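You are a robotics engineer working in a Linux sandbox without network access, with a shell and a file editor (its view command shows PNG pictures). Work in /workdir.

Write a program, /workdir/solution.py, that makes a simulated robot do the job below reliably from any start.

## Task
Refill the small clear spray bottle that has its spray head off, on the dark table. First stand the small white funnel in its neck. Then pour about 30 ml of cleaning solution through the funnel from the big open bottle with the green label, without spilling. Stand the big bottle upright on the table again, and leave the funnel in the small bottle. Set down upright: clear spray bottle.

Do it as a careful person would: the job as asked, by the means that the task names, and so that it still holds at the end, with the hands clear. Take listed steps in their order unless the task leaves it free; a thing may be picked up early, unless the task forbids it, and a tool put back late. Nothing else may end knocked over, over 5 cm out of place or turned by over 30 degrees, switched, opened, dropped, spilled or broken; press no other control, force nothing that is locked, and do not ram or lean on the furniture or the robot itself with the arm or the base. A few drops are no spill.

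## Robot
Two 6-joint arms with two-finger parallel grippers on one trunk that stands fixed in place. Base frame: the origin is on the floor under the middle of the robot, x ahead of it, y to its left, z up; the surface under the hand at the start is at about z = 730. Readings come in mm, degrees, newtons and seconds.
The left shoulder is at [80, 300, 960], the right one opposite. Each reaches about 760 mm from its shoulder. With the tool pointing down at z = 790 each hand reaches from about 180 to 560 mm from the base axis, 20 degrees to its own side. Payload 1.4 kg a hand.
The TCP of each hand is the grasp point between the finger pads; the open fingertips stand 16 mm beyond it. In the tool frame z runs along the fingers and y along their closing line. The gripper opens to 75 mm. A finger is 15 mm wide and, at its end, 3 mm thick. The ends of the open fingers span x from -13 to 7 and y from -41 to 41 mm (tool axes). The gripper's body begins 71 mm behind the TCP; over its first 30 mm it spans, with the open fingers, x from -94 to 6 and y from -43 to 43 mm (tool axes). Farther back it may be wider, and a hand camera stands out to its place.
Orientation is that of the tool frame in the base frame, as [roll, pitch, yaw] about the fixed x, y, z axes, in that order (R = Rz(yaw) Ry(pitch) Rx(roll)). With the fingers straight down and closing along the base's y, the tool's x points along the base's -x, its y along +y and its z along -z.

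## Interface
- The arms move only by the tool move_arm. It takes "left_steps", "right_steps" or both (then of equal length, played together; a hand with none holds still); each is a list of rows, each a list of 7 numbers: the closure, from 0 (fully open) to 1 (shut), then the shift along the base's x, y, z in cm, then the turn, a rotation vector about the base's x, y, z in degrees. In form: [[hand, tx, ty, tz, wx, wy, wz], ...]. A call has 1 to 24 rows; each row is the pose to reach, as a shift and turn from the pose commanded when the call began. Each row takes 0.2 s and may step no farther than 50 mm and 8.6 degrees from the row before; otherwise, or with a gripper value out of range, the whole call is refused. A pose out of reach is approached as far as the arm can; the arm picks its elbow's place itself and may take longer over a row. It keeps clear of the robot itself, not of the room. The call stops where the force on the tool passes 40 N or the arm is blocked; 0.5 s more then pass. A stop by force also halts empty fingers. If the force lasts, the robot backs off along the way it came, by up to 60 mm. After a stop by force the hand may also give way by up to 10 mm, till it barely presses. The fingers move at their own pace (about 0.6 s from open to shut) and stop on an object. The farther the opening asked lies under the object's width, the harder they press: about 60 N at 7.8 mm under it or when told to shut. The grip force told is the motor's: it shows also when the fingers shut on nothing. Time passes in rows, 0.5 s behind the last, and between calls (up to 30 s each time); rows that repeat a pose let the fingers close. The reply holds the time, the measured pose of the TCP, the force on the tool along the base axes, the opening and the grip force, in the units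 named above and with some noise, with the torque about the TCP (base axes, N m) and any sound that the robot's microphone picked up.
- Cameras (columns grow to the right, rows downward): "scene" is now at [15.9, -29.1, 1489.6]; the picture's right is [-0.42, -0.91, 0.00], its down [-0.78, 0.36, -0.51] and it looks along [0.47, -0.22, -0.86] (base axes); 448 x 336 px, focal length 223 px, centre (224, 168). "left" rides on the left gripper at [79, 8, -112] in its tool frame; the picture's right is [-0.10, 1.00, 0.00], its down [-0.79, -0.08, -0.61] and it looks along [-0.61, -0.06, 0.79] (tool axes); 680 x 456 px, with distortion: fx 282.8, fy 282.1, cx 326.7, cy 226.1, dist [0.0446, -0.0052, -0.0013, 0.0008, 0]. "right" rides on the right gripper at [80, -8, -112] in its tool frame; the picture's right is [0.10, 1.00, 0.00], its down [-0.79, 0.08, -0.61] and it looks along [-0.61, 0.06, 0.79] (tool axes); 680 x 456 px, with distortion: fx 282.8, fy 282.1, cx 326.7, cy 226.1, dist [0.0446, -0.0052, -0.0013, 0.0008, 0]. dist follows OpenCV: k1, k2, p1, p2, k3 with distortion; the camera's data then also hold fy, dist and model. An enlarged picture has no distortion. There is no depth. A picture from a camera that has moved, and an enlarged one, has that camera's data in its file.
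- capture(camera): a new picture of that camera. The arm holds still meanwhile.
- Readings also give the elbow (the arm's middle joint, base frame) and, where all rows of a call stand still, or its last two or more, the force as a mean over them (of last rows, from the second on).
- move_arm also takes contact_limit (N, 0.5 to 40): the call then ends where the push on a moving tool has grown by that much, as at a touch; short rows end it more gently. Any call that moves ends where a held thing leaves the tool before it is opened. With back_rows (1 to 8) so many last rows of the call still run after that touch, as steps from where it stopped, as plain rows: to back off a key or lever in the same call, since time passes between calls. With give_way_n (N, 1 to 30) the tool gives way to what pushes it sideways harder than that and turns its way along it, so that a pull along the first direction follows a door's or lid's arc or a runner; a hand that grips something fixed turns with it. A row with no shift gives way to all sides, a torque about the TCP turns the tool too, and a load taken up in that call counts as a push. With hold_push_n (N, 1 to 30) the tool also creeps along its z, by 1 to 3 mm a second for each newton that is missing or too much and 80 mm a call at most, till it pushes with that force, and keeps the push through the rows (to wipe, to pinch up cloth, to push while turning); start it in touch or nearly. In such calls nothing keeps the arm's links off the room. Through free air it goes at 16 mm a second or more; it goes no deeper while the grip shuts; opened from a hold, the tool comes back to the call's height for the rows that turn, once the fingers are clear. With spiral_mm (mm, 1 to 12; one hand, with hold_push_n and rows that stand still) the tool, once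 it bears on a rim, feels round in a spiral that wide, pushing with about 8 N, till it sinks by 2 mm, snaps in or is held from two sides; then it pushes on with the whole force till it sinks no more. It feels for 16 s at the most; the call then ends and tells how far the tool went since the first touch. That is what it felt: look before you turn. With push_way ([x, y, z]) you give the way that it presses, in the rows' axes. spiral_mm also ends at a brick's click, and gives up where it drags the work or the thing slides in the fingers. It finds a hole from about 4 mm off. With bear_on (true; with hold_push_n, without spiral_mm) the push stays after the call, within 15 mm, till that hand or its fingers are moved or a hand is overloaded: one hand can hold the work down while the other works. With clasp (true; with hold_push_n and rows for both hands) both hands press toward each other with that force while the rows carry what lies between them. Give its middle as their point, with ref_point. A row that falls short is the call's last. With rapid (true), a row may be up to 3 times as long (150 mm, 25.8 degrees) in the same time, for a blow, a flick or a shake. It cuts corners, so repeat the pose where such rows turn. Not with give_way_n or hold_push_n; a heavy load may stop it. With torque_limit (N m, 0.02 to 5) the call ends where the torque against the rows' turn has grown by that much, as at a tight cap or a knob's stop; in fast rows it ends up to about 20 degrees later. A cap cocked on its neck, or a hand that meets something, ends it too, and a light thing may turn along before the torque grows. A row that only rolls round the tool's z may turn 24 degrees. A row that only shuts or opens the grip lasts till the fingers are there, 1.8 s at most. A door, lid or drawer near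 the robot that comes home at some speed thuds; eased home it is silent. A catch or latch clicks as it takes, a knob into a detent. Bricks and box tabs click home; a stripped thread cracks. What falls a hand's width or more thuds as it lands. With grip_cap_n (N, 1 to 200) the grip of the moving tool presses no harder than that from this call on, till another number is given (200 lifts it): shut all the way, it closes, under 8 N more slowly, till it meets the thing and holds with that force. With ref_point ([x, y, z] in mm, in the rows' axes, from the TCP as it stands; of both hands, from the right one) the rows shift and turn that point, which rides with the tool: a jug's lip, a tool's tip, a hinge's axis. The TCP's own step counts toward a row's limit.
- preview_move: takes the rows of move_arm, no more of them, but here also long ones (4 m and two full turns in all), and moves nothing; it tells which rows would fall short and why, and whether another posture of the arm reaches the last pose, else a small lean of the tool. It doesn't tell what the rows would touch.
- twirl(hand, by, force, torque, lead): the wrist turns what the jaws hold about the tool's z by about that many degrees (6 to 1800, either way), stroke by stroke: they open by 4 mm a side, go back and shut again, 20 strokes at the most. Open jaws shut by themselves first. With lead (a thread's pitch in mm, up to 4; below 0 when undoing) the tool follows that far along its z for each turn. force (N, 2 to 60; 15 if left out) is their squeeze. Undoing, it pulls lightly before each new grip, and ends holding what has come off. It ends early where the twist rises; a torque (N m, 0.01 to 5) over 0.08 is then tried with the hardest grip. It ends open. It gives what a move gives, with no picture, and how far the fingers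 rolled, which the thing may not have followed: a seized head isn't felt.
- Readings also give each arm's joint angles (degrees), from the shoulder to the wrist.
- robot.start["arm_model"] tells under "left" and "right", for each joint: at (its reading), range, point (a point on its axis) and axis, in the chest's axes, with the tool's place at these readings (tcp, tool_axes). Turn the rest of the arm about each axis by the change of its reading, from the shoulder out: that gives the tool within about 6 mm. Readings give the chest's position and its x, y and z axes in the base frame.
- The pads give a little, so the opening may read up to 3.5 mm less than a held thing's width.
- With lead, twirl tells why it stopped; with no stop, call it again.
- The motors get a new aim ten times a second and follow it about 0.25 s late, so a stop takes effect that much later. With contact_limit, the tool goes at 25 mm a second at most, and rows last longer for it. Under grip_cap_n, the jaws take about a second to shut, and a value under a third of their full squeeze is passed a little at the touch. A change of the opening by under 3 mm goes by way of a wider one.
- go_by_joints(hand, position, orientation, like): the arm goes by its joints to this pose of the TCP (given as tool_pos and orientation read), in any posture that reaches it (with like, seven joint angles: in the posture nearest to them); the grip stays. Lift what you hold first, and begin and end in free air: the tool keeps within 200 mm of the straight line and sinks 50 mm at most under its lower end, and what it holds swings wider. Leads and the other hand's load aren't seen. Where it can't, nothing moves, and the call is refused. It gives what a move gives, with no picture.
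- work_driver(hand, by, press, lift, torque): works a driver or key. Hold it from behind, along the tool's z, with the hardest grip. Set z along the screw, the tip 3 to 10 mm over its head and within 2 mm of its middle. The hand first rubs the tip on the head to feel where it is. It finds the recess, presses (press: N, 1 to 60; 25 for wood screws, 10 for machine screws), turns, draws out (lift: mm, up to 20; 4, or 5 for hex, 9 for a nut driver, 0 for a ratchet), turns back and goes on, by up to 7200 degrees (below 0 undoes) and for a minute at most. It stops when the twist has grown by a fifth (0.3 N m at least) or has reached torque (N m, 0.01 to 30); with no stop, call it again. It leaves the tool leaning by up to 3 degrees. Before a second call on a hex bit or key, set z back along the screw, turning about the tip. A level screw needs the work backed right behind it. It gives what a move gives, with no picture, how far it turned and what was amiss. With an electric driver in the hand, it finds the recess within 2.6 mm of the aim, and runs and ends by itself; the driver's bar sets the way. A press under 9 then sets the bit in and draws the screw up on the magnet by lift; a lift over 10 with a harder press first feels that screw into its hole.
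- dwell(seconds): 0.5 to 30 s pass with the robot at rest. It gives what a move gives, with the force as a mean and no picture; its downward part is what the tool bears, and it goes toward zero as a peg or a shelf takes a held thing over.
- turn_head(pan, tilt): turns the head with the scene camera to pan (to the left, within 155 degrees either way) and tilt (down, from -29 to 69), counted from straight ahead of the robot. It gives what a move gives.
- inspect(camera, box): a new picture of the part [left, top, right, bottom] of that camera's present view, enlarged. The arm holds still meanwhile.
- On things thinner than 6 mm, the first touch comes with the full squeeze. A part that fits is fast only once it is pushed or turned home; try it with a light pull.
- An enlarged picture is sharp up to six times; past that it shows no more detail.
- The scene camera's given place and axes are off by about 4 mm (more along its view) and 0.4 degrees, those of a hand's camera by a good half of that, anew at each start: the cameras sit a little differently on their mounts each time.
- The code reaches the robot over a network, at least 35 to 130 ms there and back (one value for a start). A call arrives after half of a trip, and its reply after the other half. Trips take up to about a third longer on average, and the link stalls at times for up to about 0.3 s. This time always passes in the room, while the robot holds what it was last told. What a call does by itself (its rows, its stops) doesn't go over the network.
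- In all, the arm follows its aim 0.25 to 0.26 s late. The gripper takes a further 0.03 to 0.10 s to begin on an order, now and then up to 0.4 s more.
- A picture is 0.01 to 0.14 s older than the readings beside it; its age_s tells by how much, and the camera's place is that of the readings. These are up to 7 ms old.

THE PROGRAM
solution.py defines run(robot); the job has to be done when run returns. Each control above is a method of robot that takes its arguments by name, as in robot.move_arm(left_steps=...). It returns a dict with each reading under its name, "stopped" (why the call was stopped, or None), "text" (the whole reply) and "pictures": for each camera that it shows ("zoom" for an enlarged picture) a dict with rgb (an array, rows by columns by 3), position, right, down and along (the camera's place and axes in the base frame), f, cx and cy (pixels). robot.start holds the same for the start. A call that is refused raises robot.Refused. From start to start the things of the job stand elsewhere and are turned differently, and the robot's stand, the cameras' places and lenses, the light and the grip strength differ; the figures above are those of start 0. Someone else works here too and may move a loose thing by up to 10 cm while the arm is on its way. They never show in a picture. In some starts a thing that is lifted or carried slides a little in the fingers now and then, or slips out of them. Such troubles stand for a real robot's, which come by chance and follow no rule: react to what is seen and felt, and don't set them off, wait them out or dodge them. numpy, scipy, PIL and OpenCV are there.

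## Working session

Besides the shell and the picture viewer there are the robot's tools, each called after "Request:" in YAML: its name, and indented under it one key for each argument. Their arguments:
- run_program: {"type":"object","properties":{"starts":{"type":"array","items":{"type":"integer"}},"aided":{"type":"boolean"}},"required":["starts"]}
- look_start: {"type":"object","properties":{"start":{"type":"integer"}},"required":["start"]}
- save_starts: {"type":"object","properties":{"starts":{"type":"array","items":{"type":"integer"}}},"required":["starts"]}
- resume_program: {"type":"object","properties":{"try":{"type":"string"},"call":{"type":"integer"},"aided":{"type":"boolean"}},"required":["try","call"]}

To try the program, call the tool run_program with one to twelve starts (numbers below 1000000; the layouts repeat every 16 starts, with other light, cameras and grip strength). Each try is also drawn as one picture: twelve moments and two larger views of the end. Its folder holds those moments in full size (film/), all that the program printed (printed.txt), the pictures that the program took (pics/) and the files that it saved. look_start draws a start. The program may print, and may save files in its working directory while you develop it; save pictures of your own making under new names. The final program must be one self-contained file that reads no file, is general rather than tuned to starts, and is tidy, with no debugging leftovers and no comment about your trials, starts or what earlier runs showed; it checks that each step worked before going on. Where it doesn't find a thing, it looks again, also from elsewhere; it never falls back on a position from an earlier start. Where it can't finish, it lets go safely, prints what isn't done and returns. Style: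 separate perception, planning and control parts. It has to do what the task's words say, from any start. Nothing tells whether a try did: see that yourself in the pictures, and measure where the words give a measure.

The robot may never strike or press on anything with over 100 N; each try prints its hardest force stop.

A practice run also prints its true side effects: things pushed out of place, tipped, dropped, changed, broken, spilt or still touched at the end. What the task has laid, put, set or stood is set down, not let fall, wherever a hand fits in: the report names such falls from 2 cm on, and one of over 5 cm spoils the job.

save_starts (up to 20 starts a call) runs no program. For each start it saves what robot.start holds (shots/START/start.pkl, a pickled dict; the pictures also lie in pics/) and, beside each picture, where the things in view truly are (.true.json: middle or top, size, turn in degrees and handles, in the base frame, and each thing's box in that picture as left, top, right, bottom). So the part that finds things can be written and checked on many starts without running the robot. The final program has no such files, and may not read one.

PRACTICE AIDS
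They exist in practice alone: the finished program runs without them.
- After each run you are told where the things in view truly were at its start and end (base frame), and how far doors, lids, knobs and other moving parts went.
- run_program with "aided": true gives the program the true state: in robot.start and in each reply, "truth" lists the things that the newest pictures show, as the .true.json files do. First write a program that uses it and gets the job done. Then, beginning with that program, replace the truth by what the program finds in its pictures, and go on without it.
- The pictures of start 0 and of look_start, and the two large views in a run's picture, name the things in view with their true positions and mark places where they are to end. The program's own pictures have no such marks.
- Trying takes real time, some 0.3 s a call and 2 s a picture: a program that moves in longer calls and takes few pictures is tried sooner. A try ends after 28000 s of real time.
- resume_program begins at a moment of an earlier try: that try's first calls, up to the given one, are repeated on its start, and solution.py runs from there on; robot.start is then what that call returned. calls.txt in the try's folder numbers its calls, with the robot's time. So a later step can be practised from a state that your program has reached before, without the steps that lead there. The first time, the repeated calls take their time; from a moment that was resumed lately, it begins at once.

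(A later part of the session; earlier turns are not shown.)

```bash
cd /workdir; cat src/e_plan.py
```

```text
ROOMY = 28.0  # clearance beyond which more is no better
YAWS = np.arange(-180, 180, 15)
OTHER = {"left": "right", "right": "left"}


def park_posture(arm, pitch=60):
    """The hand high and drawn back, out of the head's view of the table."""
    pose = Pose(np.array([225.0, 295.0 if arm.side == "left" else -295.0, 1090.0]), tool_axes(0, 60))
    return arm.solve([pose.turned([0, pitch - 60, 0], pose.out([-44, 0, -165]))])[0][0]


def upright_frame(place, height=0.0):
    return Pose(place.at(height), turn(turn_between(UP, place.axis)))


def route(space, start, goal, level_axis=None):
    """A path of joint angles to a goal posture; a tool's axis given as level_axis stays well above level."""
    arm = space.arm
    first, last = arm.poses([start, goal])
    hub = park_posture(arm)
    paths = [joint_line(start, goal), straight(arm, [first, last], start)]
    for rises in ((60, 60), (0, 70), (70, 0), (130, 130)):
        up = straight(arm, [first, first.shifted(rises[0] * UP)], start)
        down = straight(arm, [last, last.shifted(rises[1] * UP)], goal)
        if up is not None and down is not None:
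            paths.append(np.vstack([up, joint_line(up[-1], down[-1]), down[::-1]]))
            paths.append(np.vstack([up, joint_line(up[-1], hub), joint_line(hub, down[-1]), down[::-1]]))
    paths.append(np.vstack([joint_line(start, hub), joint_line(hub, goal)]))
    ends = space.gap(np.array([start, goal]))
    best = (-np.inf, None)
    for path in paths:
        if path is None or np.abs(path[-1] - goal).max() > 1 or arm.leeway(path).min() < min(arm.leeway(path[[0, -1]]).min(), 5) - 1:
            continue
        p, R = arm.chain(path)[:2]
        if level_axis is not None and (R @ level_axis)[:, 2].min() < np.cos(np.radians(68)):
            continue
        run = np.r_[0, np.cumsum(np.linalg.norm(np.diff(p, axis=0), axis=1))]
        wanted = np.minimum(np.minimum(ends[0] + 0.15 * run, ends[1] + 0.15 * (run[-1] - run)), ROOMY + 10)
        gaps = space.gap(path)
        score = np.min(gaps - wanted) - 0.01 * run[-1]
        if gaps.min() > min(ends.min() - 3, 10) and score > best[0]:
            best = (score, path)
    return best[1]


def sight_gap(scene, eye, place, heights):
    """How clear the view of a thing is, in front of it and behind it, where the dark table should be."""
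    targets = np.array([place.at(height) for height in heights])
    ends = eye + (targets - eye) * ((eye[2] - TABLE_Z) / np.maximum(eye[2] - targets[:, 2:], 10))
    front = gap_to_things(scene.things, np.linspace(eye, targets, 24)).min() - 20
    behind = min(gap_to_things(scene.things, np.linspace(targets, ends, 12)).min() - 20, depth_inside(scene.table, ends[:, :2]).min() - 20)
    if len(scene.litter):
        behind = min(behind, 0.5 * (cKDTree(scene.litter).query(np.linspace(targets, ends, 12)[6:, :, :2])[0].min() - 28))
    return min(front, 0) + 0.25 * np.clip(behind, -30, 0)


@dataclass
class Grip:
    """How a hand takes a standing thing: its heading and pitch, the height on the thing and the place on the pads."""
    yaw: float
    pitch: float
    height: float
    pad: tuple

    def pose(self, place):
        frame = upright_frame(place, self.height)
        R = frame.R @ tool_axes(self.yaw, self.pitch)
        return Pose(frame.p - R @ self.pad, R)

    def held(self):
        return standing((0, 0)).into(self.pose(standing((0, 0))))


@dataclass
class Choice:
    """A rated way to do a step, with the postures in which it begins and ends."""
    score: float
    how: object
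    posture: np.ndarray
    last_posture: np.ndarray


def ranked(options, room, joints, liking):
    """The options that leave room enough, the best first."""
    choices = [Choice(min(gap, ROOMY) + liking(option), option, postures[0], postures[-1])
               for option, gap, postures in zip(options, room, joints) if gap > 6]
    return sorted(choices, key=lambda choice: -choice.score)


def pair_score(first, second):
    return min(first.score, second.score) + 0.2 * (first.score + second.score)


def swing(arm, place, yaw):
    """By how much a heading differs from the way that the arm points to a place."""
    return abs((yaw - yaw_of(place.foot - arm.base) + 180) % 360 - 180)


# ---- The funnel ----

FUNNEL_RISES = (110.0, 55.0, 0.0)
SEATING_PITCHES = (70, 60, 80, 50)


def funnel_grips(pitches):
    return [Grip(yaw, pitch, 57.0 if pitch < 90 else 61.0, (-4, 0, 0)) for pitch in pitches for yaw in YAWS]


def plan_funnel_pick(space, eye, pitches=SEATING_PITCHES):
    scene, funnel = space.scene.without(FUNNEL), space.scene.place_of(FUNNEL)
    grips = funnel_grips(pitches)
    courses = [[grip.pose(funnel).shifted(rise * UP) for rise in FUNNEL_RISES] for grip in grips]
    return ranked(grips, *replace(space, scene=scene).rate(courses), lambda grip: (
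        sight_gap(scene, grip.pose(funnel).out(eye), funnel, (10, 57))
        - 0.25 * abs(grip.pitch - 68) - 0.04 * swing(space.arm, funnel, grip.yaw)))


def plan_funnel_seating(space, eye, pitches=SEATING_PITCHES):
    scene, small = space.scene.without(FUNNEL, SMALL), space.scene.place_of(SMALL)
    grips = funnel_grips(pitches)
    tips = [Place(small.at(height), small.axis) for height in (SMALL.height + 45, SEAT)]
    courses = [[grip.pose(tip) for tip in tips] for grip in grips]
    return ranked(grips, *replace(space, scene=scene).rate(courses), lambda grip: (
        sight_gap(scene, grip.pose(tips[0]).out(eye), small, (10, 50, 94))
        - 0.25 * abs(grip.pitch - 68) - 0.04 * swing(space.arm, small, grip.yaw)))


def plan_seating(spaces, eyes):
    """(side, pick, seating) to bring the funnel straight to the spray bottle, or None."""
    plans = [(side, pick, seating) for side, space in spaces.items()
             for picks, seatings in [(plan_funnel_pick(space, eyes[side]), plan_funnel_seating(space, eyes[side]))]
             for pick in picks[:40] for seating in seatings[:40] if pick.how.pitch == seating.how.pitch]
    return max(plans, key=lambda plan: pair_score(*plan[1:]), default=None)


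def plan_funnel_shift(spaces, eyes):
    """(side, pick, shift) to bring a funnel that is hard to get at to a better spot first, or None."""
    picks = [(side, pick) for side, space in spaces.items()
             for pick in plan_funnel_pick(space, eyes[side], range(50, 120, 10))[:3]]
    for side, pick in sorted(picks, key=lambda pair: -pair[1].score):
        scene, funnel = spaces[side].scene.without(FUNNEL), spaces[side].scene.place_of(FUNNEL)
        space = replace(spaces[side], scene=scene, held=thing_balls(FUNNEL, pick.how.held()))
        shifts = [distance * heading(yaw) for distance in (70, 120) for yaw in YAWS[::2]]
        shifts = [shift for shift in shifts if depth_inside(scene.table, (funnel.foot + shift)[:2]) > 60]
        courses = [[pick.how.pose(funnel).shifted(part * shift + 12 * UP) for part in (0.3, 0.6, 1)] for shift in shifts]
        way = unit(scene.place_of(SMALL).foot - funnel.foot)
        for choice in ranked(shifts, *space.rate(courses), lambda shift: 6 * unit(shift) @ way - 0.05 * np.linalg.norm(shift))[:4]:
            then = scene.including(FUNNEL, standing(funnel.foot + choice.how))
            if plan_seating({name: replace(other, scene=then) for name, other in spaces.items()}, eyes):
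                return side, pick, choice.how
    return None


# ---- The big bottle ----

BIG_HOLDS = ((25, 78), (33, 74), (18, 88), (25, 100), (33, 100))  # the hand's pitch, and its height on the bottle
BIG_APPROACH = ((60.0, 55.0), (55.0, 0.0), (22.0, 0.0), (0.0, 0.0))  # back along the fingers, and up
BIG_LIFT = ((0.0, 25.0), (15.0, 70.0), (55.0, 120.0))
LIP_RADIUS = 10.4


def big_approach(grip, place, back, rise):
    pose = grip.pose(place)
    return pose.shifted(rise * UP - back * pose.R[:, 2])


def big_scout(grip, place):
    """A pose above the bottle's height from which the hand's camera sees all of it."""
    return Pose(place.at(190) - 125 * heading(grip.yaw), tool_axes(grip.yaw, 56))


def plan_big_pick(space):
    scene, big = space.scene.without(BIG), space.scene.place_of(BIG)
    grips = [Grip(yaw, pitch, height, (-3, 0, 0)) for pitch, height in BIG_HOLDS for yaw in np.arange(-180, 180, 5)]
    grips = [grip for grip in grips if swing(space.arm, big, grip.yaw) < 90]
    courses = [[big_scout(grip, big)] + [big_approach(grip, big, *step) for step in BIG_APPROACH + BIG_LIFT] for grip in grips]
    return ranked(grips, *replace(space, scene=scene).rate(courses), lambda grip: (
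        -0.3 * abs(grip.pitch - 27) - 0.3 * max(grip.height - 80, 0) - 0.05 * swing(space.arm, big, grip.yaw)))


@dataclass
class Pour:
    """The way that the bottle tips, and by how much that differs from the heading of the hand on it."""
    yaw: float
    skew: float

    TILTS = (55, 65, 74, 80, 88)
    HEIGHTS = (80, 54, 38, 31, 26)  # of the lip over the funnel's rim
    SHORT = (20, 13, 9, 7, 6)  # of the lip before the funnel's middle

    def pose(self, held, rim, tilt, shift=(0, 0, 0)):
        """The tool's pose for a tilt; rim is the funnel's upright frame, shift is (onward, left, up)."""
        ahead = unit(UP - held.axis[2] * held.axis)
        side = turn(self.skew * held.axis) @ ahead
        in_tool = np.c_[side, np.cross(held.axis, side), held.axis]
        way = rim.R @ turn(self.yaw * UP)
        R = way @ turn([0, tilt, 0]) @ in_tool.T
        lip = np.array([-np.interp(tilt, self.TILTS, self.SHORT), 0, np.interp(tilt, self.TILTS, self.HEIGHTS)])
        return Pose(rim.p + way @ (lip + shift) - R @ (held.at(BIG.height) + LIP_RADIUS * side), R)

    def peek(self, held, rim):
        """A pose near the pour from which the hand's camera sees past the bottle to the funnel."""
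        return self.pose(held, rim, 64, (45, 1.3 * self.skew - 118 * np.sign(self.skew), 28))

    def entry(self, held, rim):
        """The poses from the peek on to a tilt at which nothing runs out yet."""
        return [self.pose(held, rim, 64, (0, 0, 25)), self.pose(held, rim, 70)]

    def course(self, held, rim):
        return [self.peek(held, rim)] + self.entry(held, rim) + [self.pose(held, rim, tilt) for tilt in (78, 87)]


def plan_pours(space, eye, held):
    ready = space.scene.place_of(READY)
    rim = upright_frame(ready, READY.height)
    pours = [Pour(yaw, skew) for skew in (-45, -30, -15, 15, 30, 45) for yaw in YAWS]
    return ranked(pours, *space.rate([pour.course(held, rim) for pour in pours]), lambda pour: (
        0.5 * sight_gap(space.scene.without(READY), pour.peek(held, rim).out(eye), ready, (10, 60)) - 0.1 * abs(abs(pour.skew) - 30)))


def plan_lookout(space, eye, load):
    """Poses from which the free hand's camera sees the liquid rise; load holds the big bottle's balls."""
    scene, ready = space.scene, space.scene.place_of(READY)
    middle = ready.at(40)
    views = [(yaw, dip, distance, over) for yaw in YAWS for dip in (20, 28, 36) for distance in (270, 340, 420, 520) for over in (24, 42)]
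    eyes = np.array([middle - distance * tool_axes(yaw, dip)[:, 2] for yaw, dip, distance, _ in views])
    lines = np.linspace(eyes[:, None], [ready.at(height) for height in (5, 40, 75)], 24)
    free = gap_to_balls(np.vstack([load, space.other_arm]), lines).min((0, 2)) - 22
    near = np.linalg.norm(eyes - space.arm.base, axis=1) < 720
    options = []
    for (yaw, dip, distance, over), point, gap in zip(*(np.array(column)[near & (free > 0)] for column in (views, eyes, free))):
        R = tool_axes(yaw, dip + over)
        liking = 0.5 * min(gap, 12) - 0.02 * distance - 0.4 * dip - 0.1 * over
        options.append((Pose(point - R @ eye, R), liking, point))
    choices = ranked(options, *space.rate([[option[0]] for option in options]),
                     lambda option: option[1] + 15 + sight_gap(scene.without(READY), option[2], ready, (10, 50)))
    return [choice for choice in choices if space.gap(choice.posture[None])[0] > 18]


def carrying(space, held):
    return replace(space, scene=space.scene.without(BIG), hand=hand_balls(2 * BIG.radius), held=thing_balls(BIG, held), target=READY)


def plan_filling(spaces, eyes):
    """(side, pick, pour, the other hand's lookout) with a clear way between them, or None."""
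    plans = []
    for side, space in spaces.items():
        picks = {(pick.how.pitch, pick.how.height): pick for pick in plan_big_pick(space)[::-1]}
        for pick in picks.values():
            held = pick.how.held()
            plans += [(side, pick, pour) for pour in plan_pours(carrying(space, held), eyes[side], held)[:4]]
    for side, pick, pour in sorted(plans, key=lambda plan: -pair_score(*plan[1:]))[:10]:
        space, held, watcher = spaces[side], pick.how.held(), spaces[OTHER[side]]
        course = pour.how.course(held, upright_frame(space.scene.place_of(READY), READY.height))
        load = np.vstack([thing_balls(BIG, held.out_of(pose)) for pose in course[2:]])
        pouring = space.arm.body(space.arm.solve(course, pour.posture)[0], space.hand)
        for lookout in plan_lookout(replace(watcher, other_arm=np.vstack([pouring, load])), eyes[OTHER[side]], load)[:9:2]:
            watched = replace(space, other_arm=watcher.arm.body(lookout.posture, watcher.hand))
            if route(watched, park_posture(space.arm), pick.posture) is not None and route(
                    replace(carrying(watched, held), target=None), pick.last_posture, pour.posture, held.axis) is not None:
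                return side, pick, pour, lookout
    return None
```

```bash
cd /workdir; cat src/f_ctl.py
```

```text
# ======================================================================================
# Control
# ======================================================================================

class Trouble(Exception):
    """A step didn't work out."""


# How far each joint's command has to lead before friction lets the joint move,
# and how far the joint gives to a torque (degrees to the newton metre).
FRICTION_LEAD = np.array([0.19, 0.48, 0.38, 0.30, 0.24, 0.21])
COMPLIANCE = np.array([0.8, 0.8, 0.8, 7.3, 7.3, 7.3])


class Camera:
    """Takes enlarged pictures of a place; frame() tells where the camera is."""

    def __init__(self, rig, name):
        picture = rig.robot.start["pictures"][name]
        self.rig, self.name, self.lens = rig, name, View(picture)
        self.bend = picture.get("dist", [0.0])[0]

    def frame(self):
        return self.lens.frame

    def pixels(self, points):
        local = self.frame().into(points)
        flat = local[:, :2] / np.maximum(local[:, 2:], 1.0)
        return self.lens.centre + self.lens.f * flat * (1 + self.bend * np.minimum(np.sum(flat ** 2, 1, keepdims=True), 3))

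    def picture(self, box):
        box = [int(round(edge)) for edge in box]
        return self.placed(View(self.rig.robot.inspect(camera=self.name, box=box)["pictures"]["zoom"]))

    def zoom(self, points=None, margin=0.0):
        """A picture of some points and a margin round them, or of the whole view."""
        size = np.array(self.lens.size, float)
        middle, half = size / 2, size / 2
        if points is not None:
            pixels = self.pixels(points)
            low, high = np.clip(pixels.min(0), 0, size), np.clip(pixels.max(0), 0, size)
            margin *= self.lens.f / max(self.frame().into(points.mean(0))[2], 60)
            half = size * np.clip(((high - low + 2 * margin) / size).max(), 1 / 6, 1) / 2
            middle = np.clip((low + high) / 2, half, size - half)
        return self.rig.masked(self.picture((*(middle - half), *(middle + half))), self.name)

    def panorama(self, points, overview):
        """One large picture of some points, joined from pictures enlarged four times."""
        size = np.array(self.lens.size)
        tile, pixels = size // 4, np.clip(self.pixels(points), 0, size)
        counts = np.clip(np.ceil(np.ptp(pixels, axis=0) / tile), 1, 4).astype(int)
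        corner = np.clip((pixels.min(0) + pixels.max(0) - counts * tile) // 2, 0, size - counts * tile)
        corners = [[corner + tile * (column, row) for column in range(counts[0])] for row in range(counts[1])]
        tiles = [[self.picture((*low, *(low + tile))) for low in row] for row in corners]
        return self.rig.masked(joined(tiles, overview), self.name)

    def sight(self, shape, guess, reach):
        """Where a thing is that should be within reach of a guess."""
        for _ in range(2):
            sighting = locate(self.zoom(shape.surface(guess), 0.8 * reach + 3), shape, guess, reach)
            if sighting.good:
                return sighting.place
            reach += 20
        raise Trouble(f"the {shape.name} isn't where it was")

    def placed(self, view):
        self.lens.frame = view.frame
        return view


class HandCamera(Camera):
    def __init__(self, rig, hand):
        super().__init__(rig, hand.side)
        self.hand, self.calibrated = hand, False
        self.mount = Pose(hand.pose.into(self.lens.frame.p), hand.pose.R.T @ self.lens.frame.R)

    def frame(self):
        return Pose(self.hand.pose.out(self.mount.p), self.hand.pose.R @ self.mount.R)

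    def placed(self, view):
        view.frame = self.frame()
        return view

    def calibrate(self):
        """Corrects the camera's place on the hand by where it sees the fingertips."""
        tips = Fingertips(self.hand.pose, self.hand.opening)
        view = self.zoom(tips.points, 12)
        view.hidden[:] = 0
        sighting = fit(view, tips, search(view, tips, tips.place, 7), tips.place, 2.0, 0.001, loose=1.5)
        if sighting.match > 0.6:
            self.mount = self.mount.shifted((tips.place.foot - sighting.place.foot) @ self.hand.pose.R)
            self.calibrated = True


@dataclass
class Load:
    """A held thing: its place in the tool's frame, the place that it was taken from, and its weight in N."""
    shape: Shape
    held: Place
    origin: Place
    weight: float = 0.0


class Hand:
    """One arm and its gripper. Commands lead each joint by its friction and by its sag under a load."""

    def __init__(self, rig, side):
        self.rig, self.side = rig, side
        self.arm = Arm(rig.robot.start, side)
        self.read(rig.robot.start)
        self.aim, self.command = self.pose, self.joints
        self.leads = np.array([-FRICTION_LEAD, FRICTION_LEAD])
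        self.closure = 0.0
        self.load = None
        self.camera = HandCamera(rig, self)

    def read(self, reply):
        self.pose = Pose(np.array(reply[f"{self.side}_tool_pos"], float),
                         Rotation.from_euler("xyz", reply[f"{self.side}_orientation"], degrees=True).as_matrix())
        rounded = np.array(reply[f"{self.side}_joint angles"], float)[JOINTS]
        self.joints = self.arm.solve([self.pose], rounded)[0][0]
        self.opening = float(reply[f"{self.side}_opening"])
        self.grip_force = float(reply[f"{self.side}_grip_force"])
        self.force = np.array(reply[f"{self.side}_wrist_force"], float)

    def send(self, poses, closures=None, **options):
        """Plays one row for each pose. Returns why the call stopped, or None."""
        closures = [self.closure] * len(poses) if closures is None else closures
        rows = [[float(value) for value in (closure, *(pose.p - self.aim.p) / 10, *turn_vector(pose.R @ self.aim.R.T))]
                for pose, closure in zip(poses, closures)]
        reply = self.rig.take(self.rig.robot.move_arm(**{f"{self.side}_steps": rows}, **options))
        self.closure = closures[-1]
        stop = reply["stopped"] or ("out of reach" if "out of reach" in reply["text"] else None)
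        if stop:
            self.aim, self.command = self.pose, self.joints
        else:
            self.aim = poses[-1]
        return stop

    def sag(self, path):
        """How far the held thing's weight bends each joint in some postures."""
        if self.load is None:
            return np.zeros_like(path)
        p, R, pivots, axes = self.arm.chain(path)
        lever = (p + R @ self.load.held.at(0.35 * self.load.shape.height))[:, None] - pivots
        return COMPLIANCE * np.sum(np.cross(lever / 1000, -self.load.weight * UP) * axes, -1)

    def play(self, path, learn=True):
        """One call through a few postures. With learn, the leads are corrected by how it ended."""
        start, anchor, way, commands = self.joints, self.joints, np.zeros(6), [self.command]
        for joints, sag in zip(path, self.sag(path)):
            moving = np.abs(joints - anchor) > 0.06
            way, anchor = np.where(moving, np.sign(joints - anchor), way), np.where(moving, joints, anchor)
            led = np.clip(anchor + np.where(way > 0, self.leads[1], self.leads[0]) - sag, *(self.arm.limits + [0.3, -0.3]).T)
            commands.append(np.where(way != 0, led, commands[-1]))
        stop = self.send(self.arm.poses(commands[1:]))
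        lag = anchor - self.joints
        if stop or np.abs(lag).max() > 5:
            self.aim, self.command = (self.pose, self.joints) if stop else (self.aim, commands[-1])
            raise Trouble(f"the {self.side} arm was held up: {stop or 'it lags behind'}")
        self.command = commands[-1]
        if learn:
            concerned = np.array([way < 0, way > 0]) | (np.abs(anchor - start) > 3)
            self.leads += np.where(concerned & (np.abs(lag) > 0.08), np.clip(0.6 * lag, -1.0, 1.0), 0)

    def follow(self, path, speed=150.0, learn=True):
        """Goes along a path of joint angles, easing in and out; speed is the hand's, in mm/s."""
        path = np.vstack([self.joints, path])
        p, R = self.arm.chain(path)[:2]
        steps = np.maximum(np.linalg.norm(np.diff(p, axis=0), axis=1),
                           6 * np.linalg.norm(turn_vector(R[1:] @ R[:-1].transpose(0, 2, 1)), axis=1))
        run = np.r_[0, np.cumsum(np.maximum(steps, 2.5 * np.abs(np.diff(path, axis=0)).max(1)) + 1e-6)]
        rows = run[-1] / (0.2 * min(speed, 170))
        calls = int(rows / 18) + 1
        count = min(int(np.ceil(1.2 * rows / calls)) + 1, 24)
        pace = np.minimum(np.minimum(np.arange(count) + 1, count - np.arange(count) - 0.5), 3.0)
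        for call in range(calls):
            marks = (call + np.cumsum(pace) / pace.sum()) * run[-1] / calls
            self.play(np.array([np.interp(marks, run, column) for column in path.T]).T, learn)

    def go(self, pose, speed=60.0, within=None, learn=True):
        """Goes straight to a pose; with within, corrects till the tool is that near to it."""
        for _ in range(4):
            path = straight(self.arm, [self.pose, pose], self.joints)
            if path is None:
                raise Trouble(f"the {self.side} arm can't reach {np.round(pose.p)}")
            self.follow(path[1:], speed, learn)
            if within is None or np.linalg.norm(self.pose.p - pose.p) < within:
                break

    def set_opening(self, opening, rows=2, force=None):
        closures = np.linspace(self.closure, np.clip(1 - opening / FULL_OPENING, 0, 1), rows + 1)[1:]
        options = {} if force is None else {"grip_cap_n": force}
        return self.send([self.aim] * rows, list(closures), **options)

    def load_place(self):
        return self.load.held.out_of(self.pose)

    def holds(self):
        return self.load is not None and self.opening > 2 * self.load.shape.radius - 8

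    def check_load(self, view=None):
        """Looks how the held thing lies in the fingers now. Returns its place."""
        shape, guess = self.load.shape, self.load_place()
        view = view or self.camera.zoom(shape.surface(guess), 10)
        sighting = max((fit(view, shape, guess, guess, 4, 6, loose) for loose in (2.5, 8.0)), key=lambda fitted: fitted.match)
        if not self.holds() or not sighting.good:
            raise Trouble(f"the {shape.name} isn't in the fingers as it should be")
        self.load.held = sighting.place.into(self.pose)
        return sighting.place

    def pose_for(self, place):
        """The tool's pose that brings the held thing to a place."""
        now = self.load_place()
        return self.pose.turned(turn_between(now.axis, place.axis), now.foot).shifted(place.foot - now.foot)


class Rig:
    """The robot: two hands and the head's camera."""

    def __init__(self, robot):
        self.robot, self.time = robot, 0.0
        self.hands = {side: Hand(self, side) for side in ("left", "right")}
        self.head = Camera(self, "scene")

    def take(self, reply):
        for hand in self.hands.values():
            hand.read(reply)
        self.time = float(reply["t"])
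        return reply

    def wait(self, seconds):
        self.take(self.robot.dwell(seconds=seconds))

    def other(self, hand):
        return self.hands[OTHER[hand.side]]

    def turn_head(self, pan, tilt):
        self.take(self.robot.turn_head(pan=float(pan), tilt=float(tilt)))
        return self.head.zoom()

    def masked(self, view, camera):
        """Marks what the robot itself hides in a view."""
        view.hide(np.array([[x, y, z] for x, y, z in np.stack(np.meshgrid(*np.transpose(BEAM)), -1).reshape(-1, 3)]))
        for hand in self.hands.values():
            margin = 1.5 if camera == hand.side else 6.0
            for hull in finger_hulls(hand.opening):
                view.hide(hand.pose.out(hull), margin)
            if camera != hand.side:
                centres, radii = hand.arm.balls(hand.joints, hand_balls(hand.opening))
                view.hide_balls(centres[0][radii > 11.9], radii[radii > 11.9] + margin)
        return view
```

```bash
cd /workdir; cat src/g_job.py; cat dev/tail.py dev/e12.py
```

```text
# ======================================================================================
# The job
# ======================================================================================

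WANTED_ML = 30.0
FUNNEL_FORCE, BIG_FORCE = 12.0, 50.0
BIG_WEIGHT = 2.4
ATTEMPTS = 8


def millilitres(level):
    """What the spray bottle holds at a level."""
    return max(0.72 * (level - 3.0), 0.0)


class Job:
    def __init__(self, robot):
        self.robot, self.rig = robot, Rig(robot)
        self.hands = self.rig.hands
        self.scene = self.room = None
        self.poured = 0.0

    # ---- Looking round and getting about ----

    def raise_hands(self):
        for hand in self.hands.values():
            if hand.pose.p[2] < TABLE_Z + 220:
                hand.go(hand.pose.shifted(50 * UP), 150, learn=False)
            hand.follow(joint_line(hand.joints, park_posture(hand.arm))[1:], learn=False)

    def survey(self):
        """Finds the things of the job with the head's camera, turning the head if some are missing."""
        for pan, tilt in ((0, 69), (-30, 60), (30, 60), (0, 50)):
            overview = self.rig.turn_head(pan, tilt)
            table = table_outline(overview) if self.scene is None else self.scene.table
            corners = np.array([[x, y, z] for x in (150, 850) for y in (-450, 450) for z in (TABLE_Z, TABLE_Z + 160)])
            self.scene = read_scene(self.rig.head.panorama(corners, overview), table, (FUNNEL, SMALL, READY, BIG))
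            if self.room is None:
                self.room = room_border(table, np.vstack([self.body(hand) for hand in self.hands.values()]))
            found = {shape for shape, _ in self.scene.things}
            if BIG in found and (READY in found or {FUNNEL, SMALL} <= found):
                return
        raise Trouble("the funnel or a bottle can't be seen")

    def body(self, hand):
        return hand.arm.body(hand.joints, hand_balls(hand.opening))

    def space(self, hand):
        space = Space(hand.arm, self.scene, self.room, self.body(self.rig.other(hand)), hand_balls(hand.opening))
        if hand.load is None:
            return space
        return replace(space, scene=self.scene.without(hand.load.shape), held=thing_balls(hand.load.shape, hand.load.held))

    def plan(self, planner):
        return planner({side: self.space(hand) for side, hand in self.hands.items()},
                       {side: hand.camera.mount.p for side, hand in self.hands.items()})

    def travel(self, hand, posture):
        level_axis = hand.load.held.axis if hand.load and hand.load.shape is BIG else None
        path = route(self.space(hand), hand.joints, posture, level_axis)
        if path is None:
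            raise Trouble(f"the {hand.side} arm has no clear way")
        hand.follow(path[1:], 150 if level_axis is None else 100, learn=False)

    def park(self, hand):
        if np.abs(hand.joints - park_posture(hand.arm)).max() > 4:
            self.travel(hand, park_posture(hand.arm))

    def calibrate(self, hand):
        for pitch in (33, 20):
            if not hand.camera.calibrated:
                self.travel(hand, park_posture(hand.arm, pitch))
                hand.camera.calibrate()

    def sight(self, hand, shape, guess, reach):
        """Looks at a thing with a hand's camera. One that has been moved calls for a new plan."""
        place = hand.camera.sight(shape, guess, reach)
        if np.linalg.norm(place.foot[:2] - self.scene.place_of(shape).foot[:2]) > 35:
            raise Trouble(f"the {shape.name} has been moved")
        return place

    def grasp(self, hand, shape, place, force):
        hand.set_opening(2 * shape.radius + 5, 2, force)
        hand.set_opening(2 * shape.radius - 14, 6)
        hand.load = Load(shape, place.into(hand.pose), place)
        hand.check_load()

    def release(self, hand):
        width, hand.load = 2 * hand.load.shape.radius, None
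        hand.set_opening(min(width + 16, FULL_OPENING), 5)

    # ---- The funnel ----

    def seat_funnel(self):
        plan = self.plan(plan_seating)
        if plan is None:
            return self.shift_funnel()
        side, pick, seating = plan
        hand = self.hands[side]
        self.take_funnel(hand, pick)
        hand.go(hand.pose.shifted(25 * UP), 40, learn=False)
        hand.go(hand.pose.shifted(65 * UP), 90, learn=False)
        self.travel(hand, seating.posture)
        small = self.insert_funnel(hand)
        self.release(hand)
        hand.go(hand.pose.shifted(50 * small.axis), 50, learn=False)

    def shift_funnel(self):
        plan = self.plan(plan_funnel_shift)
        if plan is None:
            raise Trouble("no hand can bring the funnel to the spray bottle")
        side, pick, shift = plan
        hand = self.hands[side]
        self.take_funnel(hand, pick)
        origin, start = hand.load.origin, hand.pose
        for step in (12 * UP, shift + 12 * UP):
            hand.go(start.shifted(step), 50)
        hand.load.origin = Place(origin.foot + shift, origin.axis)
        self.scene = self.scene.including(FUNNEL, standing(origin.foot + shift))
        self.set_down(hand)

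    def take_funnel(self, hand, pick):
        self.calibrate(hand)
        self.travel(hand, pick.posture)
        funnel = self.sight(hand, FUNNEL, self.scene.place_of(FUNNEL), 40)
        for rise in (55, 20, 0, 0, 0, 0):
            hand.go(pick.how.pose(funnel).shifted(rise * funnel.axis), 70)
            funnel = self.sight(hand, FUNNEL, funnel, 8)
            miss = np.abs(hand.pose.into(pick.how.pose(funnel).p))
            if np.all(miss < (2.5, 1.0, 2.5)):
                break
        self.grasp(hand, FUNNEL, funnel, FUNNEL_FORCE)

    def funnel_and_bottle(self, hand, small, reach):
        """The places of the held funnel and of the spray bottle below it, from one picture."""
        view = hand.camera.zoom(np.vstack([FUNNEL.surface(hand.load_place()), SMALL.surface(small)]), 0.8 * reach + 3)
        funnel = hand.check_load(view)
        FUNNEL.hide(view, funnel)
        sighting = locate(view, SMALL, small, reach)
        if not sighting.good:
            raise Trouble("the spray bottle isn't where it was")
        return funnel, sighting.place

    def insert_funnel(self, hand):
        """Lowers the held funnel's spout into the neck. Returns the bottle's place."""
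        funnel, small = self.funnel_and_bottle(hand, self.scene.place_of(SMALL), 40)
        for _ in range(3):
            for gap in (22, 8, 5, 5, 5, 5):
                hand.go(hand.pose_for(Place(small.at(SMALL.height + gap), small.axis)), 50)
                funnel, small = self.funnel_and_bottle(hand, small, 8)
                if gap < 10 and np.linalg.norm(np.cross(funnel.foot - small.foot, small.axis)) < 0.9:
                    break
            for height in (SMALL.height - 9, SEAT + 3):
                hand.go(hand.pose_for(Place(small.at(height), small.axis)), 25, learn=False)
                funnel, small = self.funnel_and_bottle(hand, small, 6)
                tip = upright_frame(small).into(funnel.foot)
                if tip[2] > SMALL.height - 4 or np.linalg.norm(tip[:2]) > 5:
                    break
            if tip[2] < SEAT + 10 and np.linalg.norm(tip[:2]) < 5:
                return small
            hand.go(hand.pose.shifted((SMALL.height + 15 - tip[2]) * small.axis), 40, learn=False)
            funnel, small = self.funnel_and_bottle(hand, small, 12)
        raise Trouble("the funnel won't go into the neck")

    # ---- The pour ----

    def fill(self):
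        plan = self.plan(plan_filling)
        if plan is None:
            raise Trouble("no hand can pour from the solution bottle")
        side, pick, pour, lookout = plan
        hand = self.hands[side]
        watcher = self.rig.other(hand)
        self.calibrate(hand)
        self.travel(watcher, lookout.posture)
        watched = self.sight(watcher, READY, self.scene.place_of(READY), 40)
        self.take_big(hand, pick)
        rim = self.bring_to_funnel(hand, pour)
        self.pour(hand, pour.how, rim, watcher, watched)
        self.leave_funnel(hand, pour.how, rim)
        self.travel(hand, pick.last_posture)
        self.set_down(hand)

    def take_big(self, hand, pick):
        self.travel(hand, pick.posture)
        big = self.sight(hand, BIG, self.scene.place_of(BIG), 40)
        hand.go(big_approach(pick.how, big, *BIG_APPROACH[0]), 120, learn=False)
        for step in BIG_APPROACH[1:] + BIG_APPROACH[-1:] * 3:
            hand.go(big_approach(pick.how, big, *step), 70)
            big = self.sight(hand, BIG, big, 12)
            if np.all(np.abs(hand.pose.into(pick.how.pose(big).p)) < (4.0, 1.5, 3.0)):
                break
        self.grasp(hand, BIG, big, BIG_FORCE)
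        hand.load.weight = BIG_WEIGHT
        for step, speed in zip(BIG_LIFT, (30, 70, 90)):
            hand.go(big_approach(pick.how, big, *step), speed, learn=False)
        hand.check_load()

    def bring_to_funnel(self, hand, pour):
        """Brings the bottle's lip over the funnel. Returns the funnel's rim as this hand finds it."""
        self.travel(hand, pour.posture)
        ready, reach = self.scene.place_of(READY), 40
        for _ in range(3):
            big = hand.check_load()
            view = hand.camera.zoom(READY.surface(ready), 0.8 * reach + 3)
            BIG.hide(view, big, 2.0)
            sighting = locate(view, READY, ready, reach)
            if not sighting.good:
                raise Trouble("the spray bottle isn't where it was")
            ready, reach = sighting.place, 10
            rim = upright_frame(ready, READY.height)
            peek = pour.how.peek(hand.load.held, rim)
            if np.linalg.norm(peek.p - hand.pose.p) < 6:
                break
            hand.go(peek, 50)
        for pose in pour.how.entry(hand.load.held, rim):
            hand.go(pose, 60)
        return rim

    def leave_funnel(self, hand, pour, rim):
        for pose in (pour.entry(hand.load.held, rim)[0], pour.peek(hand.load.held, rim)):
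            hand.go(pose, 60, learn=False)

    def pour(self, hand, pour, rim, watcher, watched):
        """Tips the bottle little by little, and back when the level and its rise tell that it is enough."""
        watched = self.sight(watcher, READY, watched, 10)
        points = SMALL.surface(watched)
        gauge = Gauge(watcher.camera.zoom(points, 8), watched)

        def measure():
            self.poured = max(self.poured, millilitres(gauge.level(watcher.camera.zoom(points, 8))))
            return self.rig.time, self.poured

        tilt = 70.0
        for _ in range(3):
            marks = [measure()]
            while tilt < 92:
                (then, before), (now, amount) = marks[max(len(marks) - 3, 0)], marks[-1]
                rate = (amount - before) / max(now - then, 0.5)
                if amount + 1.4 * rate >= WANTED_ML:
                    break
                if rate < np.clip((WANTED_ML - amount) / 6, 1.0, 2.5):
                    tilt += 0.5 if amount > 0 else 1.0
                hand.go(pour.pose(hand.load.held, rim, tilt), 30, learn=tilt < 76)
                marks.append(measure())
            hand.go(pour.pose(hand.load.held, rim, tilt - 9), 150, learn=False)
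            self.rig.wait(3.0)
            if measure()[1] > WANTED_ML - 2.5:
                return
            tilt -= 1.5
            hand.go(pour.pose(hand.load.held, rim, tilt), 20, learn=False)
        raise Trouble("too little runs out of the solution bottle")

    # ---- Letting go ----

    def set_down(self, hand):
        """Stands the held thing on the place that it is to have, lets go and draws back."""
        load = hand.load
        for gap in (40, 10) if (hand.load_place().foot - load.origin.foot) @ UP > 40 else (8,):
            hand.check_load()
            hand.go(hand.pose_for(Place(load.origin.at(gap), load.origin.axis)), 60)
        hand.check_load()
        for gap in (0, -2):
            hand.go(hand.pose_for(Place(load.origin.at(gap), load.origin.axis)), 20, learn=False)
            load.weight = 0.0
        self.release(hand)
        self.draw_back(hand)

    def draw_back(self, hand):
        """Takes an empty hand out from among the things: back along the fingers, then up."""
        hand.go(hand.pose.shifted(-45 * hand.pose.R[:, 2]), 50, learn=False)
        hand.go(hand.pose.shifted(-15 * hand.pose.R[:, 2] + 45 * UP), 90, learn=False)

    def clear_hands(self):
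        for hand in sorted(self.hands.values(), key=lambda hand: hand.pose.p[2]):
            if hand.opening < FULL_OPENING - 3:
                hand.set_opening(FULL_OPENING)
            self.park(hand)

    def work(self):
        self.raise_hands()
        for _ in range(ATTEMPTS):
            self.clear_hands()
            self.survey()
            if self.scene.place_of(READY) is None:
                self.seat_funnel()
            elif self.poured < WANTED_ML - 4:
                self.fill()
            else:
                print(f"Done: the funnel stands in the spray bottle, which holds {self.poured:.0f} ml.")
                return


def run(robot):
    Job(robot).work()


# ---- dev instrumentation ----
import pickle as _pk, time as _time, traceback as _tb, json as _json
np.set_printoptions(suppress=True,precision=1,linewidth=200)
_FITS=[]; _CALLS=[]; _TRUTH={}; _NOW=[0.0]; _VIEWS=[]
def _pack(view):
    if not hasattr(view,'_id'):
        view._id=len(_VIEWS)
        _VIEWS.append(dict(jpg=cv2.imencode('.jpg',view.rgb[:,:,::-1].astype('u1'),[cv2.IMWRITE_JPEG_QUALITY,96,cv2.IMWRITE_JPEG_SAMPLING_FACTOR,cv2.IMWRITE_JPEG_SAMPLING_FACTOR_444])[1],p=view.frame.p,R=view.frame.R,f=view.f,centre=view.centre,call=len(_CALLS),t=_NOW[0],cam=_CALLS[-1][1].get('camera') if _CALLS else None))
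    _VIEWS[view._id]['hidden']=cv2.imencode('.png',view.hidden)[1]
    return view._id
_fit=fit
def fit(view,shape,start,prior,*a,**k):
    r=_fit(view,shape,start,prior,*a,**k)
    _FITS.append(dict(view=_pack(view),hidden=cv2.imencode('.png',view.hidden)[1],shape=shape.name,tips=getattr(shape,'points',None),start=(start.foot,start.axis),prior=(prior.foot,prior.axis),a=a,k=k,foot=r.place.foot,axis=r.place.axis,seen=r.seen,match=r.match,truth=dict(_TRUTH)))
    return r
_masked=Rig.masked
def _z(self,*a,**k):
    v=_masked(self,*a,**k); _pack(v); return v
Rig.masked=_z
class _Proxy:
    def __init__(s,r): s._r=r; s.start=r.start; s.Refused=r.Refused; s._see(r.start)
    def _see(s,r):
        _NOW[0]=r.get('t',_NOW[0])
        for t in r.get('truth',[]): _TRUTH[t['name']]=t
    def __getattr__(s,n):
        def call(**k):
            r=getattr(s._r,n)(**k); s._see(r)
            _CALLS.append((n,k,{a:b for a,b in r.items() if a!='pictures'}))
            extra=[l for l in r['text'].split('\n') if not l.startswith(('left_','right_','chest','head','t:','taken')) and 'joints allow' not in l and 'times; it has' not in l]
            if extra or r['stopped']: print('   [%d %s]'%(len(_CALLS),n),r['stopped'],extra)
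            return r
        return call
def dbg(*a): print('  %5.1f #%d f%d'%(_NOW[0],len(_CALLS),len(_FITS)),*[round(float(x),2) if isinstance(x,(float,np.floating)) else x for x in a])
def truth(n):
    t=_TRUTH.get({'F':'small white funnel','S':'white-topped spray bottle','B':'solution bottle'}[n]); return t and {k:v for k,v in t.items() if k not in('name','size')}
def _tr(n):
    t=truth(n); return '' if not t else '%s%s t%d'%(n,[int(x) for x in t['centre']],t['tilt'])
def _wrap(cls,name,after):
    f=getattr(cls,name)
    def g(self,*a,**k):
        r=f(self,*a,**k); after(self,r,*a,**k); return r
    setattr(cls,name,g)
def _pl(p): return '%s %s'%(p.foot,np.degrees(p.axis[:2]))
def _sm(): return 's%.2f m%.2f'%(_FITS[-1]['seen'],max(f['match'] for f in _FITS[-2:]))
_K={'funnel':'F','solution bottle':'B'}
_wrap(Job,'survey',lambda s,r: dbg('survey',[(a.name,b.foot[:2].round().tolist()) for a,b in s.scene.things]))
_wrap(Camera,'sight',lambda s,r,shape,*a: dbg('sight',s.name,shape.name,_pl(r),_sm(),_tr(_K.get(shape.name,'S'))))
_wrap(Hand,'check_load',lambda s,r,*a: dbg('held',s.load.held.at(57 if s.load.shape is FUNNEL else 78),np.degrees(s.load.held.axis),_sm(),'open',s.opening,s.grip_force,'| at',r.at(s.load.shape.height/2),'t%.1f'%angle_between(r.axis,UP),_tr(_K[s.load.shape.name])))
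_wrap(Job,'funnel_and_bottle',lambda s,r,*a: dbg('tip',upright_frame(r[1],94).into(r[0].foot),'small',_pl(r[1]),_sm(),_tr('S')))
_wrap(Hand,'go',lambda s,r,pose,*a,**k: dbg('   go err',s.pose.p-pose.p,turn_vector(s.pose.R@pose.R.T)))
_wrap(Gauge,'level',lambda s,r,v: dbg('level',r,_tr('B')))
_wrap(Job,'bring_to_funnel',lambda s,r,h,p: dbg('rim',r.p,np.degrees(r.R[:2,2]),_tr('F'),'centre-rim',h.load_place().at(78)-r.p))
_wrap(HandCamera,'calibrate',lambda s,r: dbg('calibrate',s.calibrated,s.mount.p,_sm()))
_wrap(Job,'travel',lambda s,r,h,q: dbg('travel',h.side,h.pose.p,'lag',h.joints-q))
def _how(c):
    if not isinstance(c,Choice): return c
    return '%.0f %s'%(c.score,c.how if not isinstance(c.how,tuple) else c.how[2])
_wrap(Job,'plan',lambda s,r,f: dbg('plan',r and [_how(c) for c in r]))
_run=run
def run(robot):
    t0=_time.time()
    try: _run(_Proxy(robot))
    except Exception: print(_tb.format_exc())
    _pk.dump(dict(fits=_FITS,views=_VIEWS,calls=_CALLS,truth=_TRUTH,start={a:b for a,b in robot.start.items() if a!='pictures'}),open('log.pkl','wb'))
    print('real %.0f cpu %.0f'%(_time.time()-t0,_time.process_time()))

def resumed_job(robot,n,run,call):
    import pickle,glob
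    robot.start=pickle.load(open(f'/workdir/shots/{n}/start.pkl','rb'))
    L=pickle.load(open(glob.glob(f'/workdir/runs/{run:03d}_*')[0]+'/log.pkl','rb'))
    robot.start.update(L['start']); job=Job(robot); rig=job.rig
    for name,k,r in L['calls'][:call]:
        if name=='move_arm':
            for s,h in rig.hands.items():
                if s+'_steps' in k:
                    row=k[s+'_steps'][-1]; h.aim=Pose(h.aim.p+10*np.array(row[1:4]),turn(row[4:])@h.aim.R); h.closure=row[0]
            rig.take(r)
    for h in rig.hands.values(): h.command=h.arm.solve([h.aim],h.joints)[0][0]
    return job
def run(robot):
    job=resumed_job(robot,8,17,173); job.survey(); L,R=job.hands['left'],job.hands['right']
    ready=job.scene.place_of(READY); full=job.scene
    job.scene=full.without(READY).including(FUNNEL,Place(ready.at(SEAT),UP))
    pick=plan_funnel_pick(job.space(L),L.camera.mount.p)[0]
    job.calibrate(L); job.travel(L,pick.posture)
    place=ready
    for rise in (55,20,0,0):
        place=L.camera.sight(READY,place,30 if rise>50 else 8); f=Place(place.at(SEAT),place.axis)
        L.go(pick.how.pose(f).shifted(rise*UP),60)
    job.grasp(L,FUNNEL,f,12); L.go(L.pose.shifted(70*place.axis),40); job.scene=full.without(READY); job.park(L)
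    job.scene=full.without(READY).including(SMALL,ready)
    grip=Grip(30,42,52,(-3,0,0)); job.calibrate(R)
    job.travel(R,R.arm.solve([big_approach(grip,ready,60,70)])[0][0]); place=ready
    for k,step in enumerate(((50,20),(25,0),(0,0))):
        place=R.camera.sight(SMALL,place,30 if k==0 else 8); R.go(big_approach(grip,place,*step),60)
    R.set_opening(44,2,25); R.set_opening(25,6); dbg(R.opening)
    R.go(R.pose.shifted(110*UP),80)
    R.go(R.pose.turned(-30*np.cross(UP,heading(30)),R.pose.p).shifted([0,60,0]),80)
    q=R.joints.copy(); sign=-np.sign(q[5]); q[5]=sign*116
    R.follow(joint_line(R.joints,q)[1:],120); job.rig.wait(2)
    held=place.into(grip.pose(place)); b=held.out_of(R.pose); dbg('tilt',angle_between(b.axis,UP))
    want=R.pose.turned(turn_between(b.axis,-UP)*0.45,R.pose.p)
    try: R.go(want,100)
    except Trouble as t: print(t)
    dbg('tilt',angle_between(held.out_of(R.pose).axis,UP))
    for k in range(3): job.rig.wait(4); R.camera.zoom(); dbg(truth('S'))
```

```bash
cd /workdir; grep -v "go err" runs/017_start8/printed.txt | cut -c1-190 | sed -n 1,200p
```

```text
    6.3 #16 f23 survey [('spray bottle', [412.0, -80.0]), ('solution bottle', [679.0, -226.0]), ('capped bottle', [529.0, -149.0]), ('capped bottle', [585.0, -140.0]), ('funnel', [260.0, 10.
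    6.3 #16 f23 plan ['right', '27 Grip(yaw=np.int64(75), pitch=70, height=57.0, pad=(-4, 0, 0))', '27 Grip(yaw=np.int64(30), pitch=70, height=57.0, pad=(-4, 0, 0))']
   21.2 #17 f23 travel right [ 293.7 -295.7 1127.1] lag [ 0.  -0.4  0.3  0.   0.3  0.3]
   21.2 #18 f24 calibrate True [  75.6   -9.3 -111.1] s1.00 m0.95
   26.2 #19 f24 travel right [259.7   5.4 894.7] lag [-0.2  0.1  0.1  0.1 -0.   0.1]
   26.2 #20 f26 sight right funnel [257.1  -0.7 727.2] [2.9 1.9] s1.00 m0.96 F[262, 12, 760] t0
   28.2 #22 f28 sight right funnel [260.9   0.2 727.5] [3.  1.9] s1.00 m0.94 F[262, 12, 760] t0
   29.9 #24 f30 sight right funnel [262.    1.5 727.8] [3.  1.9] s1.00 m0.84 F[262, 12, 760] t0
   31.3 #26 f32 sight right funnel [263.    1.9 727.7] [3.  1.9] s1.00 m0.84 F[262, 12, 760] t0
   32.5 #28 f34 sight right funnel [262.8   2.5 728.1] [3.  1.9] s1.00 m0.86 F[262, 12, 760] t0
   36.1 #31 f36 held [-2.  -0.1 -1. ] [-20.4   0.2 -53.5] s0.74 m0.89 open 49.8 8.0 | at [264.2   4.3 757.9] t3.6 F[262, 12, 760] t0
   43.4 #34 f36 travel right [408.8 -83.  923.7] lag [-0.1 -0.   0.3 -0.2 -0.2 -0.5]
   43.4 #35 f38 held [-2.3 -0.2 -0.4] [-21.3   0.1 -53.2] s0.74 m0.93 open 49.8 8.2 | at [409.9 -82.6 897.9] t1.9 F[407, -76, 902] t3
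   43.4 #35 f40 tip [-7.7  1.7 47.5] small [408.7 -87.3 726.2] [3.3 1. ] s0.82 m0.91 S[416, -78, 777] t0
   45.5 #37 f42 held [-2.2 -0.1 -0.6] [-21.5   0.2 -53.1] s0.74 m0.88 open 49.8 8.9 | at [415.  -84.1 870. ] t3.9 F[413, -78, 874] t1
   45.5 #37 f44 tip [-3.3 -0.4 20.1] small [409.4 -85.8 726. ] [3.5 0.8] s0.98 m0.92 S[416, -78, 777] t0
   47.1 #39 f46 held [-2.3 -0.1 -0.5] [-21.5   0.2 -53.1] s0.74 m0.89 open 49.8 8.5 | at [418.7 -83.9 859.5] t3.7 F[416, -78, 864] t1
   47.1 #39 f48 tip [ 0.4 -0.2  9.2] small [410.3 -85.5 726.6] [3.4 0.8] s0.96 m0.90 S[416, -78, 777] t0
   49.4 #41 f50 held [-2.2 -0.1 -0.6] [-21.5   0.3 -53.1] s0.74 m0.84 open 49.8 8.5 | at [416.8 -84.  842.5] t3.4 F[416, -80, 847] t1
   49.4 #41 f52 tip [ 0.2 -1.8 -7.9] small [409.8 -84.1 726.7] [3.4 0.9] s0.96 m0.90 S[416, -78, 777] t0
   51.3 #43 f54 held [-2.4 -0.1 -0.3] [-21.4   0.2 -53.2] s0.74 m0.79 open 49.8 8.4 | at [416.3 -82.  827.4] t3.2 F[416, -79, 832] t1
   51.3 #43 f56 tip [  0.4   0.  -23.5] small [410.1 -83.5 727.1] [3.4 0.8] s0.90 m0.90 S[416, -78, 777] t0
   60.1 #47 f56 travel right [ 225.1 -294.9 1090.1] lag [ 0.   0.  -0.   0.   0.1  0.3]
   61.2 #61 f79 survey [('solution bottle', [679.0, -226.0]), ('capped bottle', [529.0, -149.0]), ('capped bottle', [585.0, -140.0]), ('spray bottle with the funnel', [413.0, -81.0])]
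   61.2 #61 f79 plan ['right', '21 Grip(yaw=np.int64(10), pitch=25, height=78, pad=(-3, 0, 0))', '26 Pour(yaw=np.int64(-60), skew=-15)', '29 [514.7 300.7 913.6]']
   84.6 #63 f79 travel left [471.5 171.6 895.2] lag [ 0.1 -0.4  0.4 -0.1  0.2  0.2]
   84.6 #64 f81 sight left spray bottle with the funnel [407.7 -68.3 724.9] [-0.6 -1.3] s1.00 m0.77 S[416, -78, 777] t0
   89.0 #65 f81 travel right [ 555.6 -247.6  921.4] lag [ 0.   0.1 -0.5  0.7 -0.1  0.2]
   89.0 #66 f83 sight right solution bottle [ 675.6 -221.9  716.9] [ 3.1 -0.5] s1.00 m0.89 B[683, -223, 808] t0
   93.9 #69 f85 sight right solution bottle [ 683.5 -221.2  716.5] [ 3.4 -0.6] s0.97 m0.64 B[683, -223, 808] t0
   95.8 #72 f89 sight right solution bottle [ 683.8 -221.7  718.4] [ 4.8 -0.4] s0.83 m0.64 B[683, -223, 808] t0
   97.8 #74 f91 sight right solution bottle [ 684.6 -221.3  720.1] [ 4.2 -0.4] s0.62 m0.73 B[683, -223, 808] t0
  101.5 #77 f93 held [-3.5 -0.2 -1.9] [-50.9   0.2 -26.2] s0.35 m0.89 open 63.0 50.1 | at [ 688.3 -221.4  798.1] t2.5 B[683, -222, 808] t0
  107.8 #81 f95 held [-3.4 -0.2 -1.6] [-50.9   0.  -26.4] s0.35 m0.76 open 63.0 49.9 | at [ 642.  -229.8  935.8] t2.8 B[636, -228, 944] t1
  117.2 #83 f95 travel right [474.1   9.2 908.8] lag [ 0.   1.2 -0.2 -0.  -0.2  0.2]
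  117.2 #84 f97 held [-3.1 -0.4 -2.2] [-50.   -0.  -27.9] s0.35 m0.96 open 63.0 49.7 | at [475.1   6.4 910.8] t60.2 B[473, 12, 911] t61
  119.2 #87 f101 held [-3.  -0.5 -2.4] [-49.9  -0.1 -28.2] s0.35 m0.98 open 63.0 49.9 | at [478.    1.6 912. ] t64.7 B[474, 9, 912] t65
  124.4 #90 f103 rim [415.4 -86.2 859. ] [2.6 0. ] F[416, -78, 828] t2 centre-rim [-41.6  75.6  32.5]
  124.4 #91 f105 sight left spray bottle with the funnel [407.9 -67.8 724.3] [-0.8 -2.2] s1.00 m0.69 S[416, -78, 777] t0
  124.4 #93 f105 level 0.0 B[370, -3, 893] t72
  125.8 #95 f105 level 0.0 B[368, -3, 889] t73
  127.0 #97 f105 level 0.0 B[368, -3, 889] t74
  128.3 #99 f105 level 0.0 B[369, -3, 890] t75
  129.5 #101 f105 level 0.0 B[368, -3, 887] t76
  130.7 #103 f105 level 0.0 B[370, -5, 890] t77
  132.0 #105 f105 level 0.0 B[370, -4, 891] t77
  133.2 #107 f105 level 0.0 B[368, -5, 890] t79
  134.4 #109 f105 level 0.0 B[369, -5, 892] t80
  135.7 #111 f105 level 6.25 B[368, -6, 891] t80
  136.7 #113 f105 level 8.5 B[369, -5, 891] t81
  137.9 #115 f105 level 12.0 B[368, -5, 891] t82
  139.0 #117 f105 level 17.75 B[370, -5, 892] t82
  140.1 #119 f105 level 21.5 B[371, -5, 892] t82
  141.1 #121 f105 level 25.25 B[369, -6, 891] t82
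  142.1 #123 f105 level 29.5 B[370, -6, 891] t82
  143.1 #125 f105 level 30.5 B[370, -5, 891] t82
  144.2 #127 f105 level 32.5 B[368, -6, 890] t82
  145.2 #129 f105 level 34.25 B[368, -5, 892] t83
  146.4 #131 f105 level 37.5 B[369, -5, 891] t83
  147.5 #133 f105 level 37.5 B[369, -5, 891] t83
  148.6 #135 f105 level 38.25 B[371, -5, 893] t83
  149.6 #137 f105 level 41.0 B[370, -4, 892] t83
  150.7 #139 f105 level 43.25 B[368, -6, 892] t83
  155.7 #142 f105 level 44.75 B[369, -5, 890] t75
  170.2 #146 f105 travel right [ 629.1 -236.   954.9] lag [-0.  -0.6 -0.1 -0.1  0.2  0.2]
  170.2 #147 f107 held [-2.4 -0.8  1.6] [-50.   -0.3 -28. ] s0.35 m0.68 open 62.4 46.7 | at [ 631.7 -236.4  956.2] t4.9 B[621, -235, 968] t8
  173.9 #149 f109 held [-2.7 -0.4 -1.3] [-49.7  -0.3 -28.5] s0.35 m0.77 open 62.4 46.0 | at [ 692.7 -223.2  846.5] t2.9 B[686, -224, 855] t0
  175.6 #151 f111 held [-2.7 -0.2 -1.8] [-49.6   0.  -28.7] s0.35 m0.85 open 62.4 46.4 | at [ 692.5 -221.9  812.2] t3.5 B[686, -223, 820] t1
  189.0 #157 f111 travel right [ 225.3 -295.8 1090.5] lag [ 0.   0.3 -0.3  0.2  0.4  0.4]
  195.9 #159 f111 travel left [ 224.7  294.  1090.1] lag [ 0.1 -0.1  0.1 -0.  -0.2 -0.1]
  196.9 #173 f134 survey [('solution bottle', [681.0, -224.0]), ('capped bottle', [529.0, -149.0]), ('capped bottle', [585.0, -140.0]), ('spray bottle with the funnel', [411.0, -80.0])]
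Done: the funnel stands in the spray bottle, which holds 30 ml.
real 675 cpu 52
```

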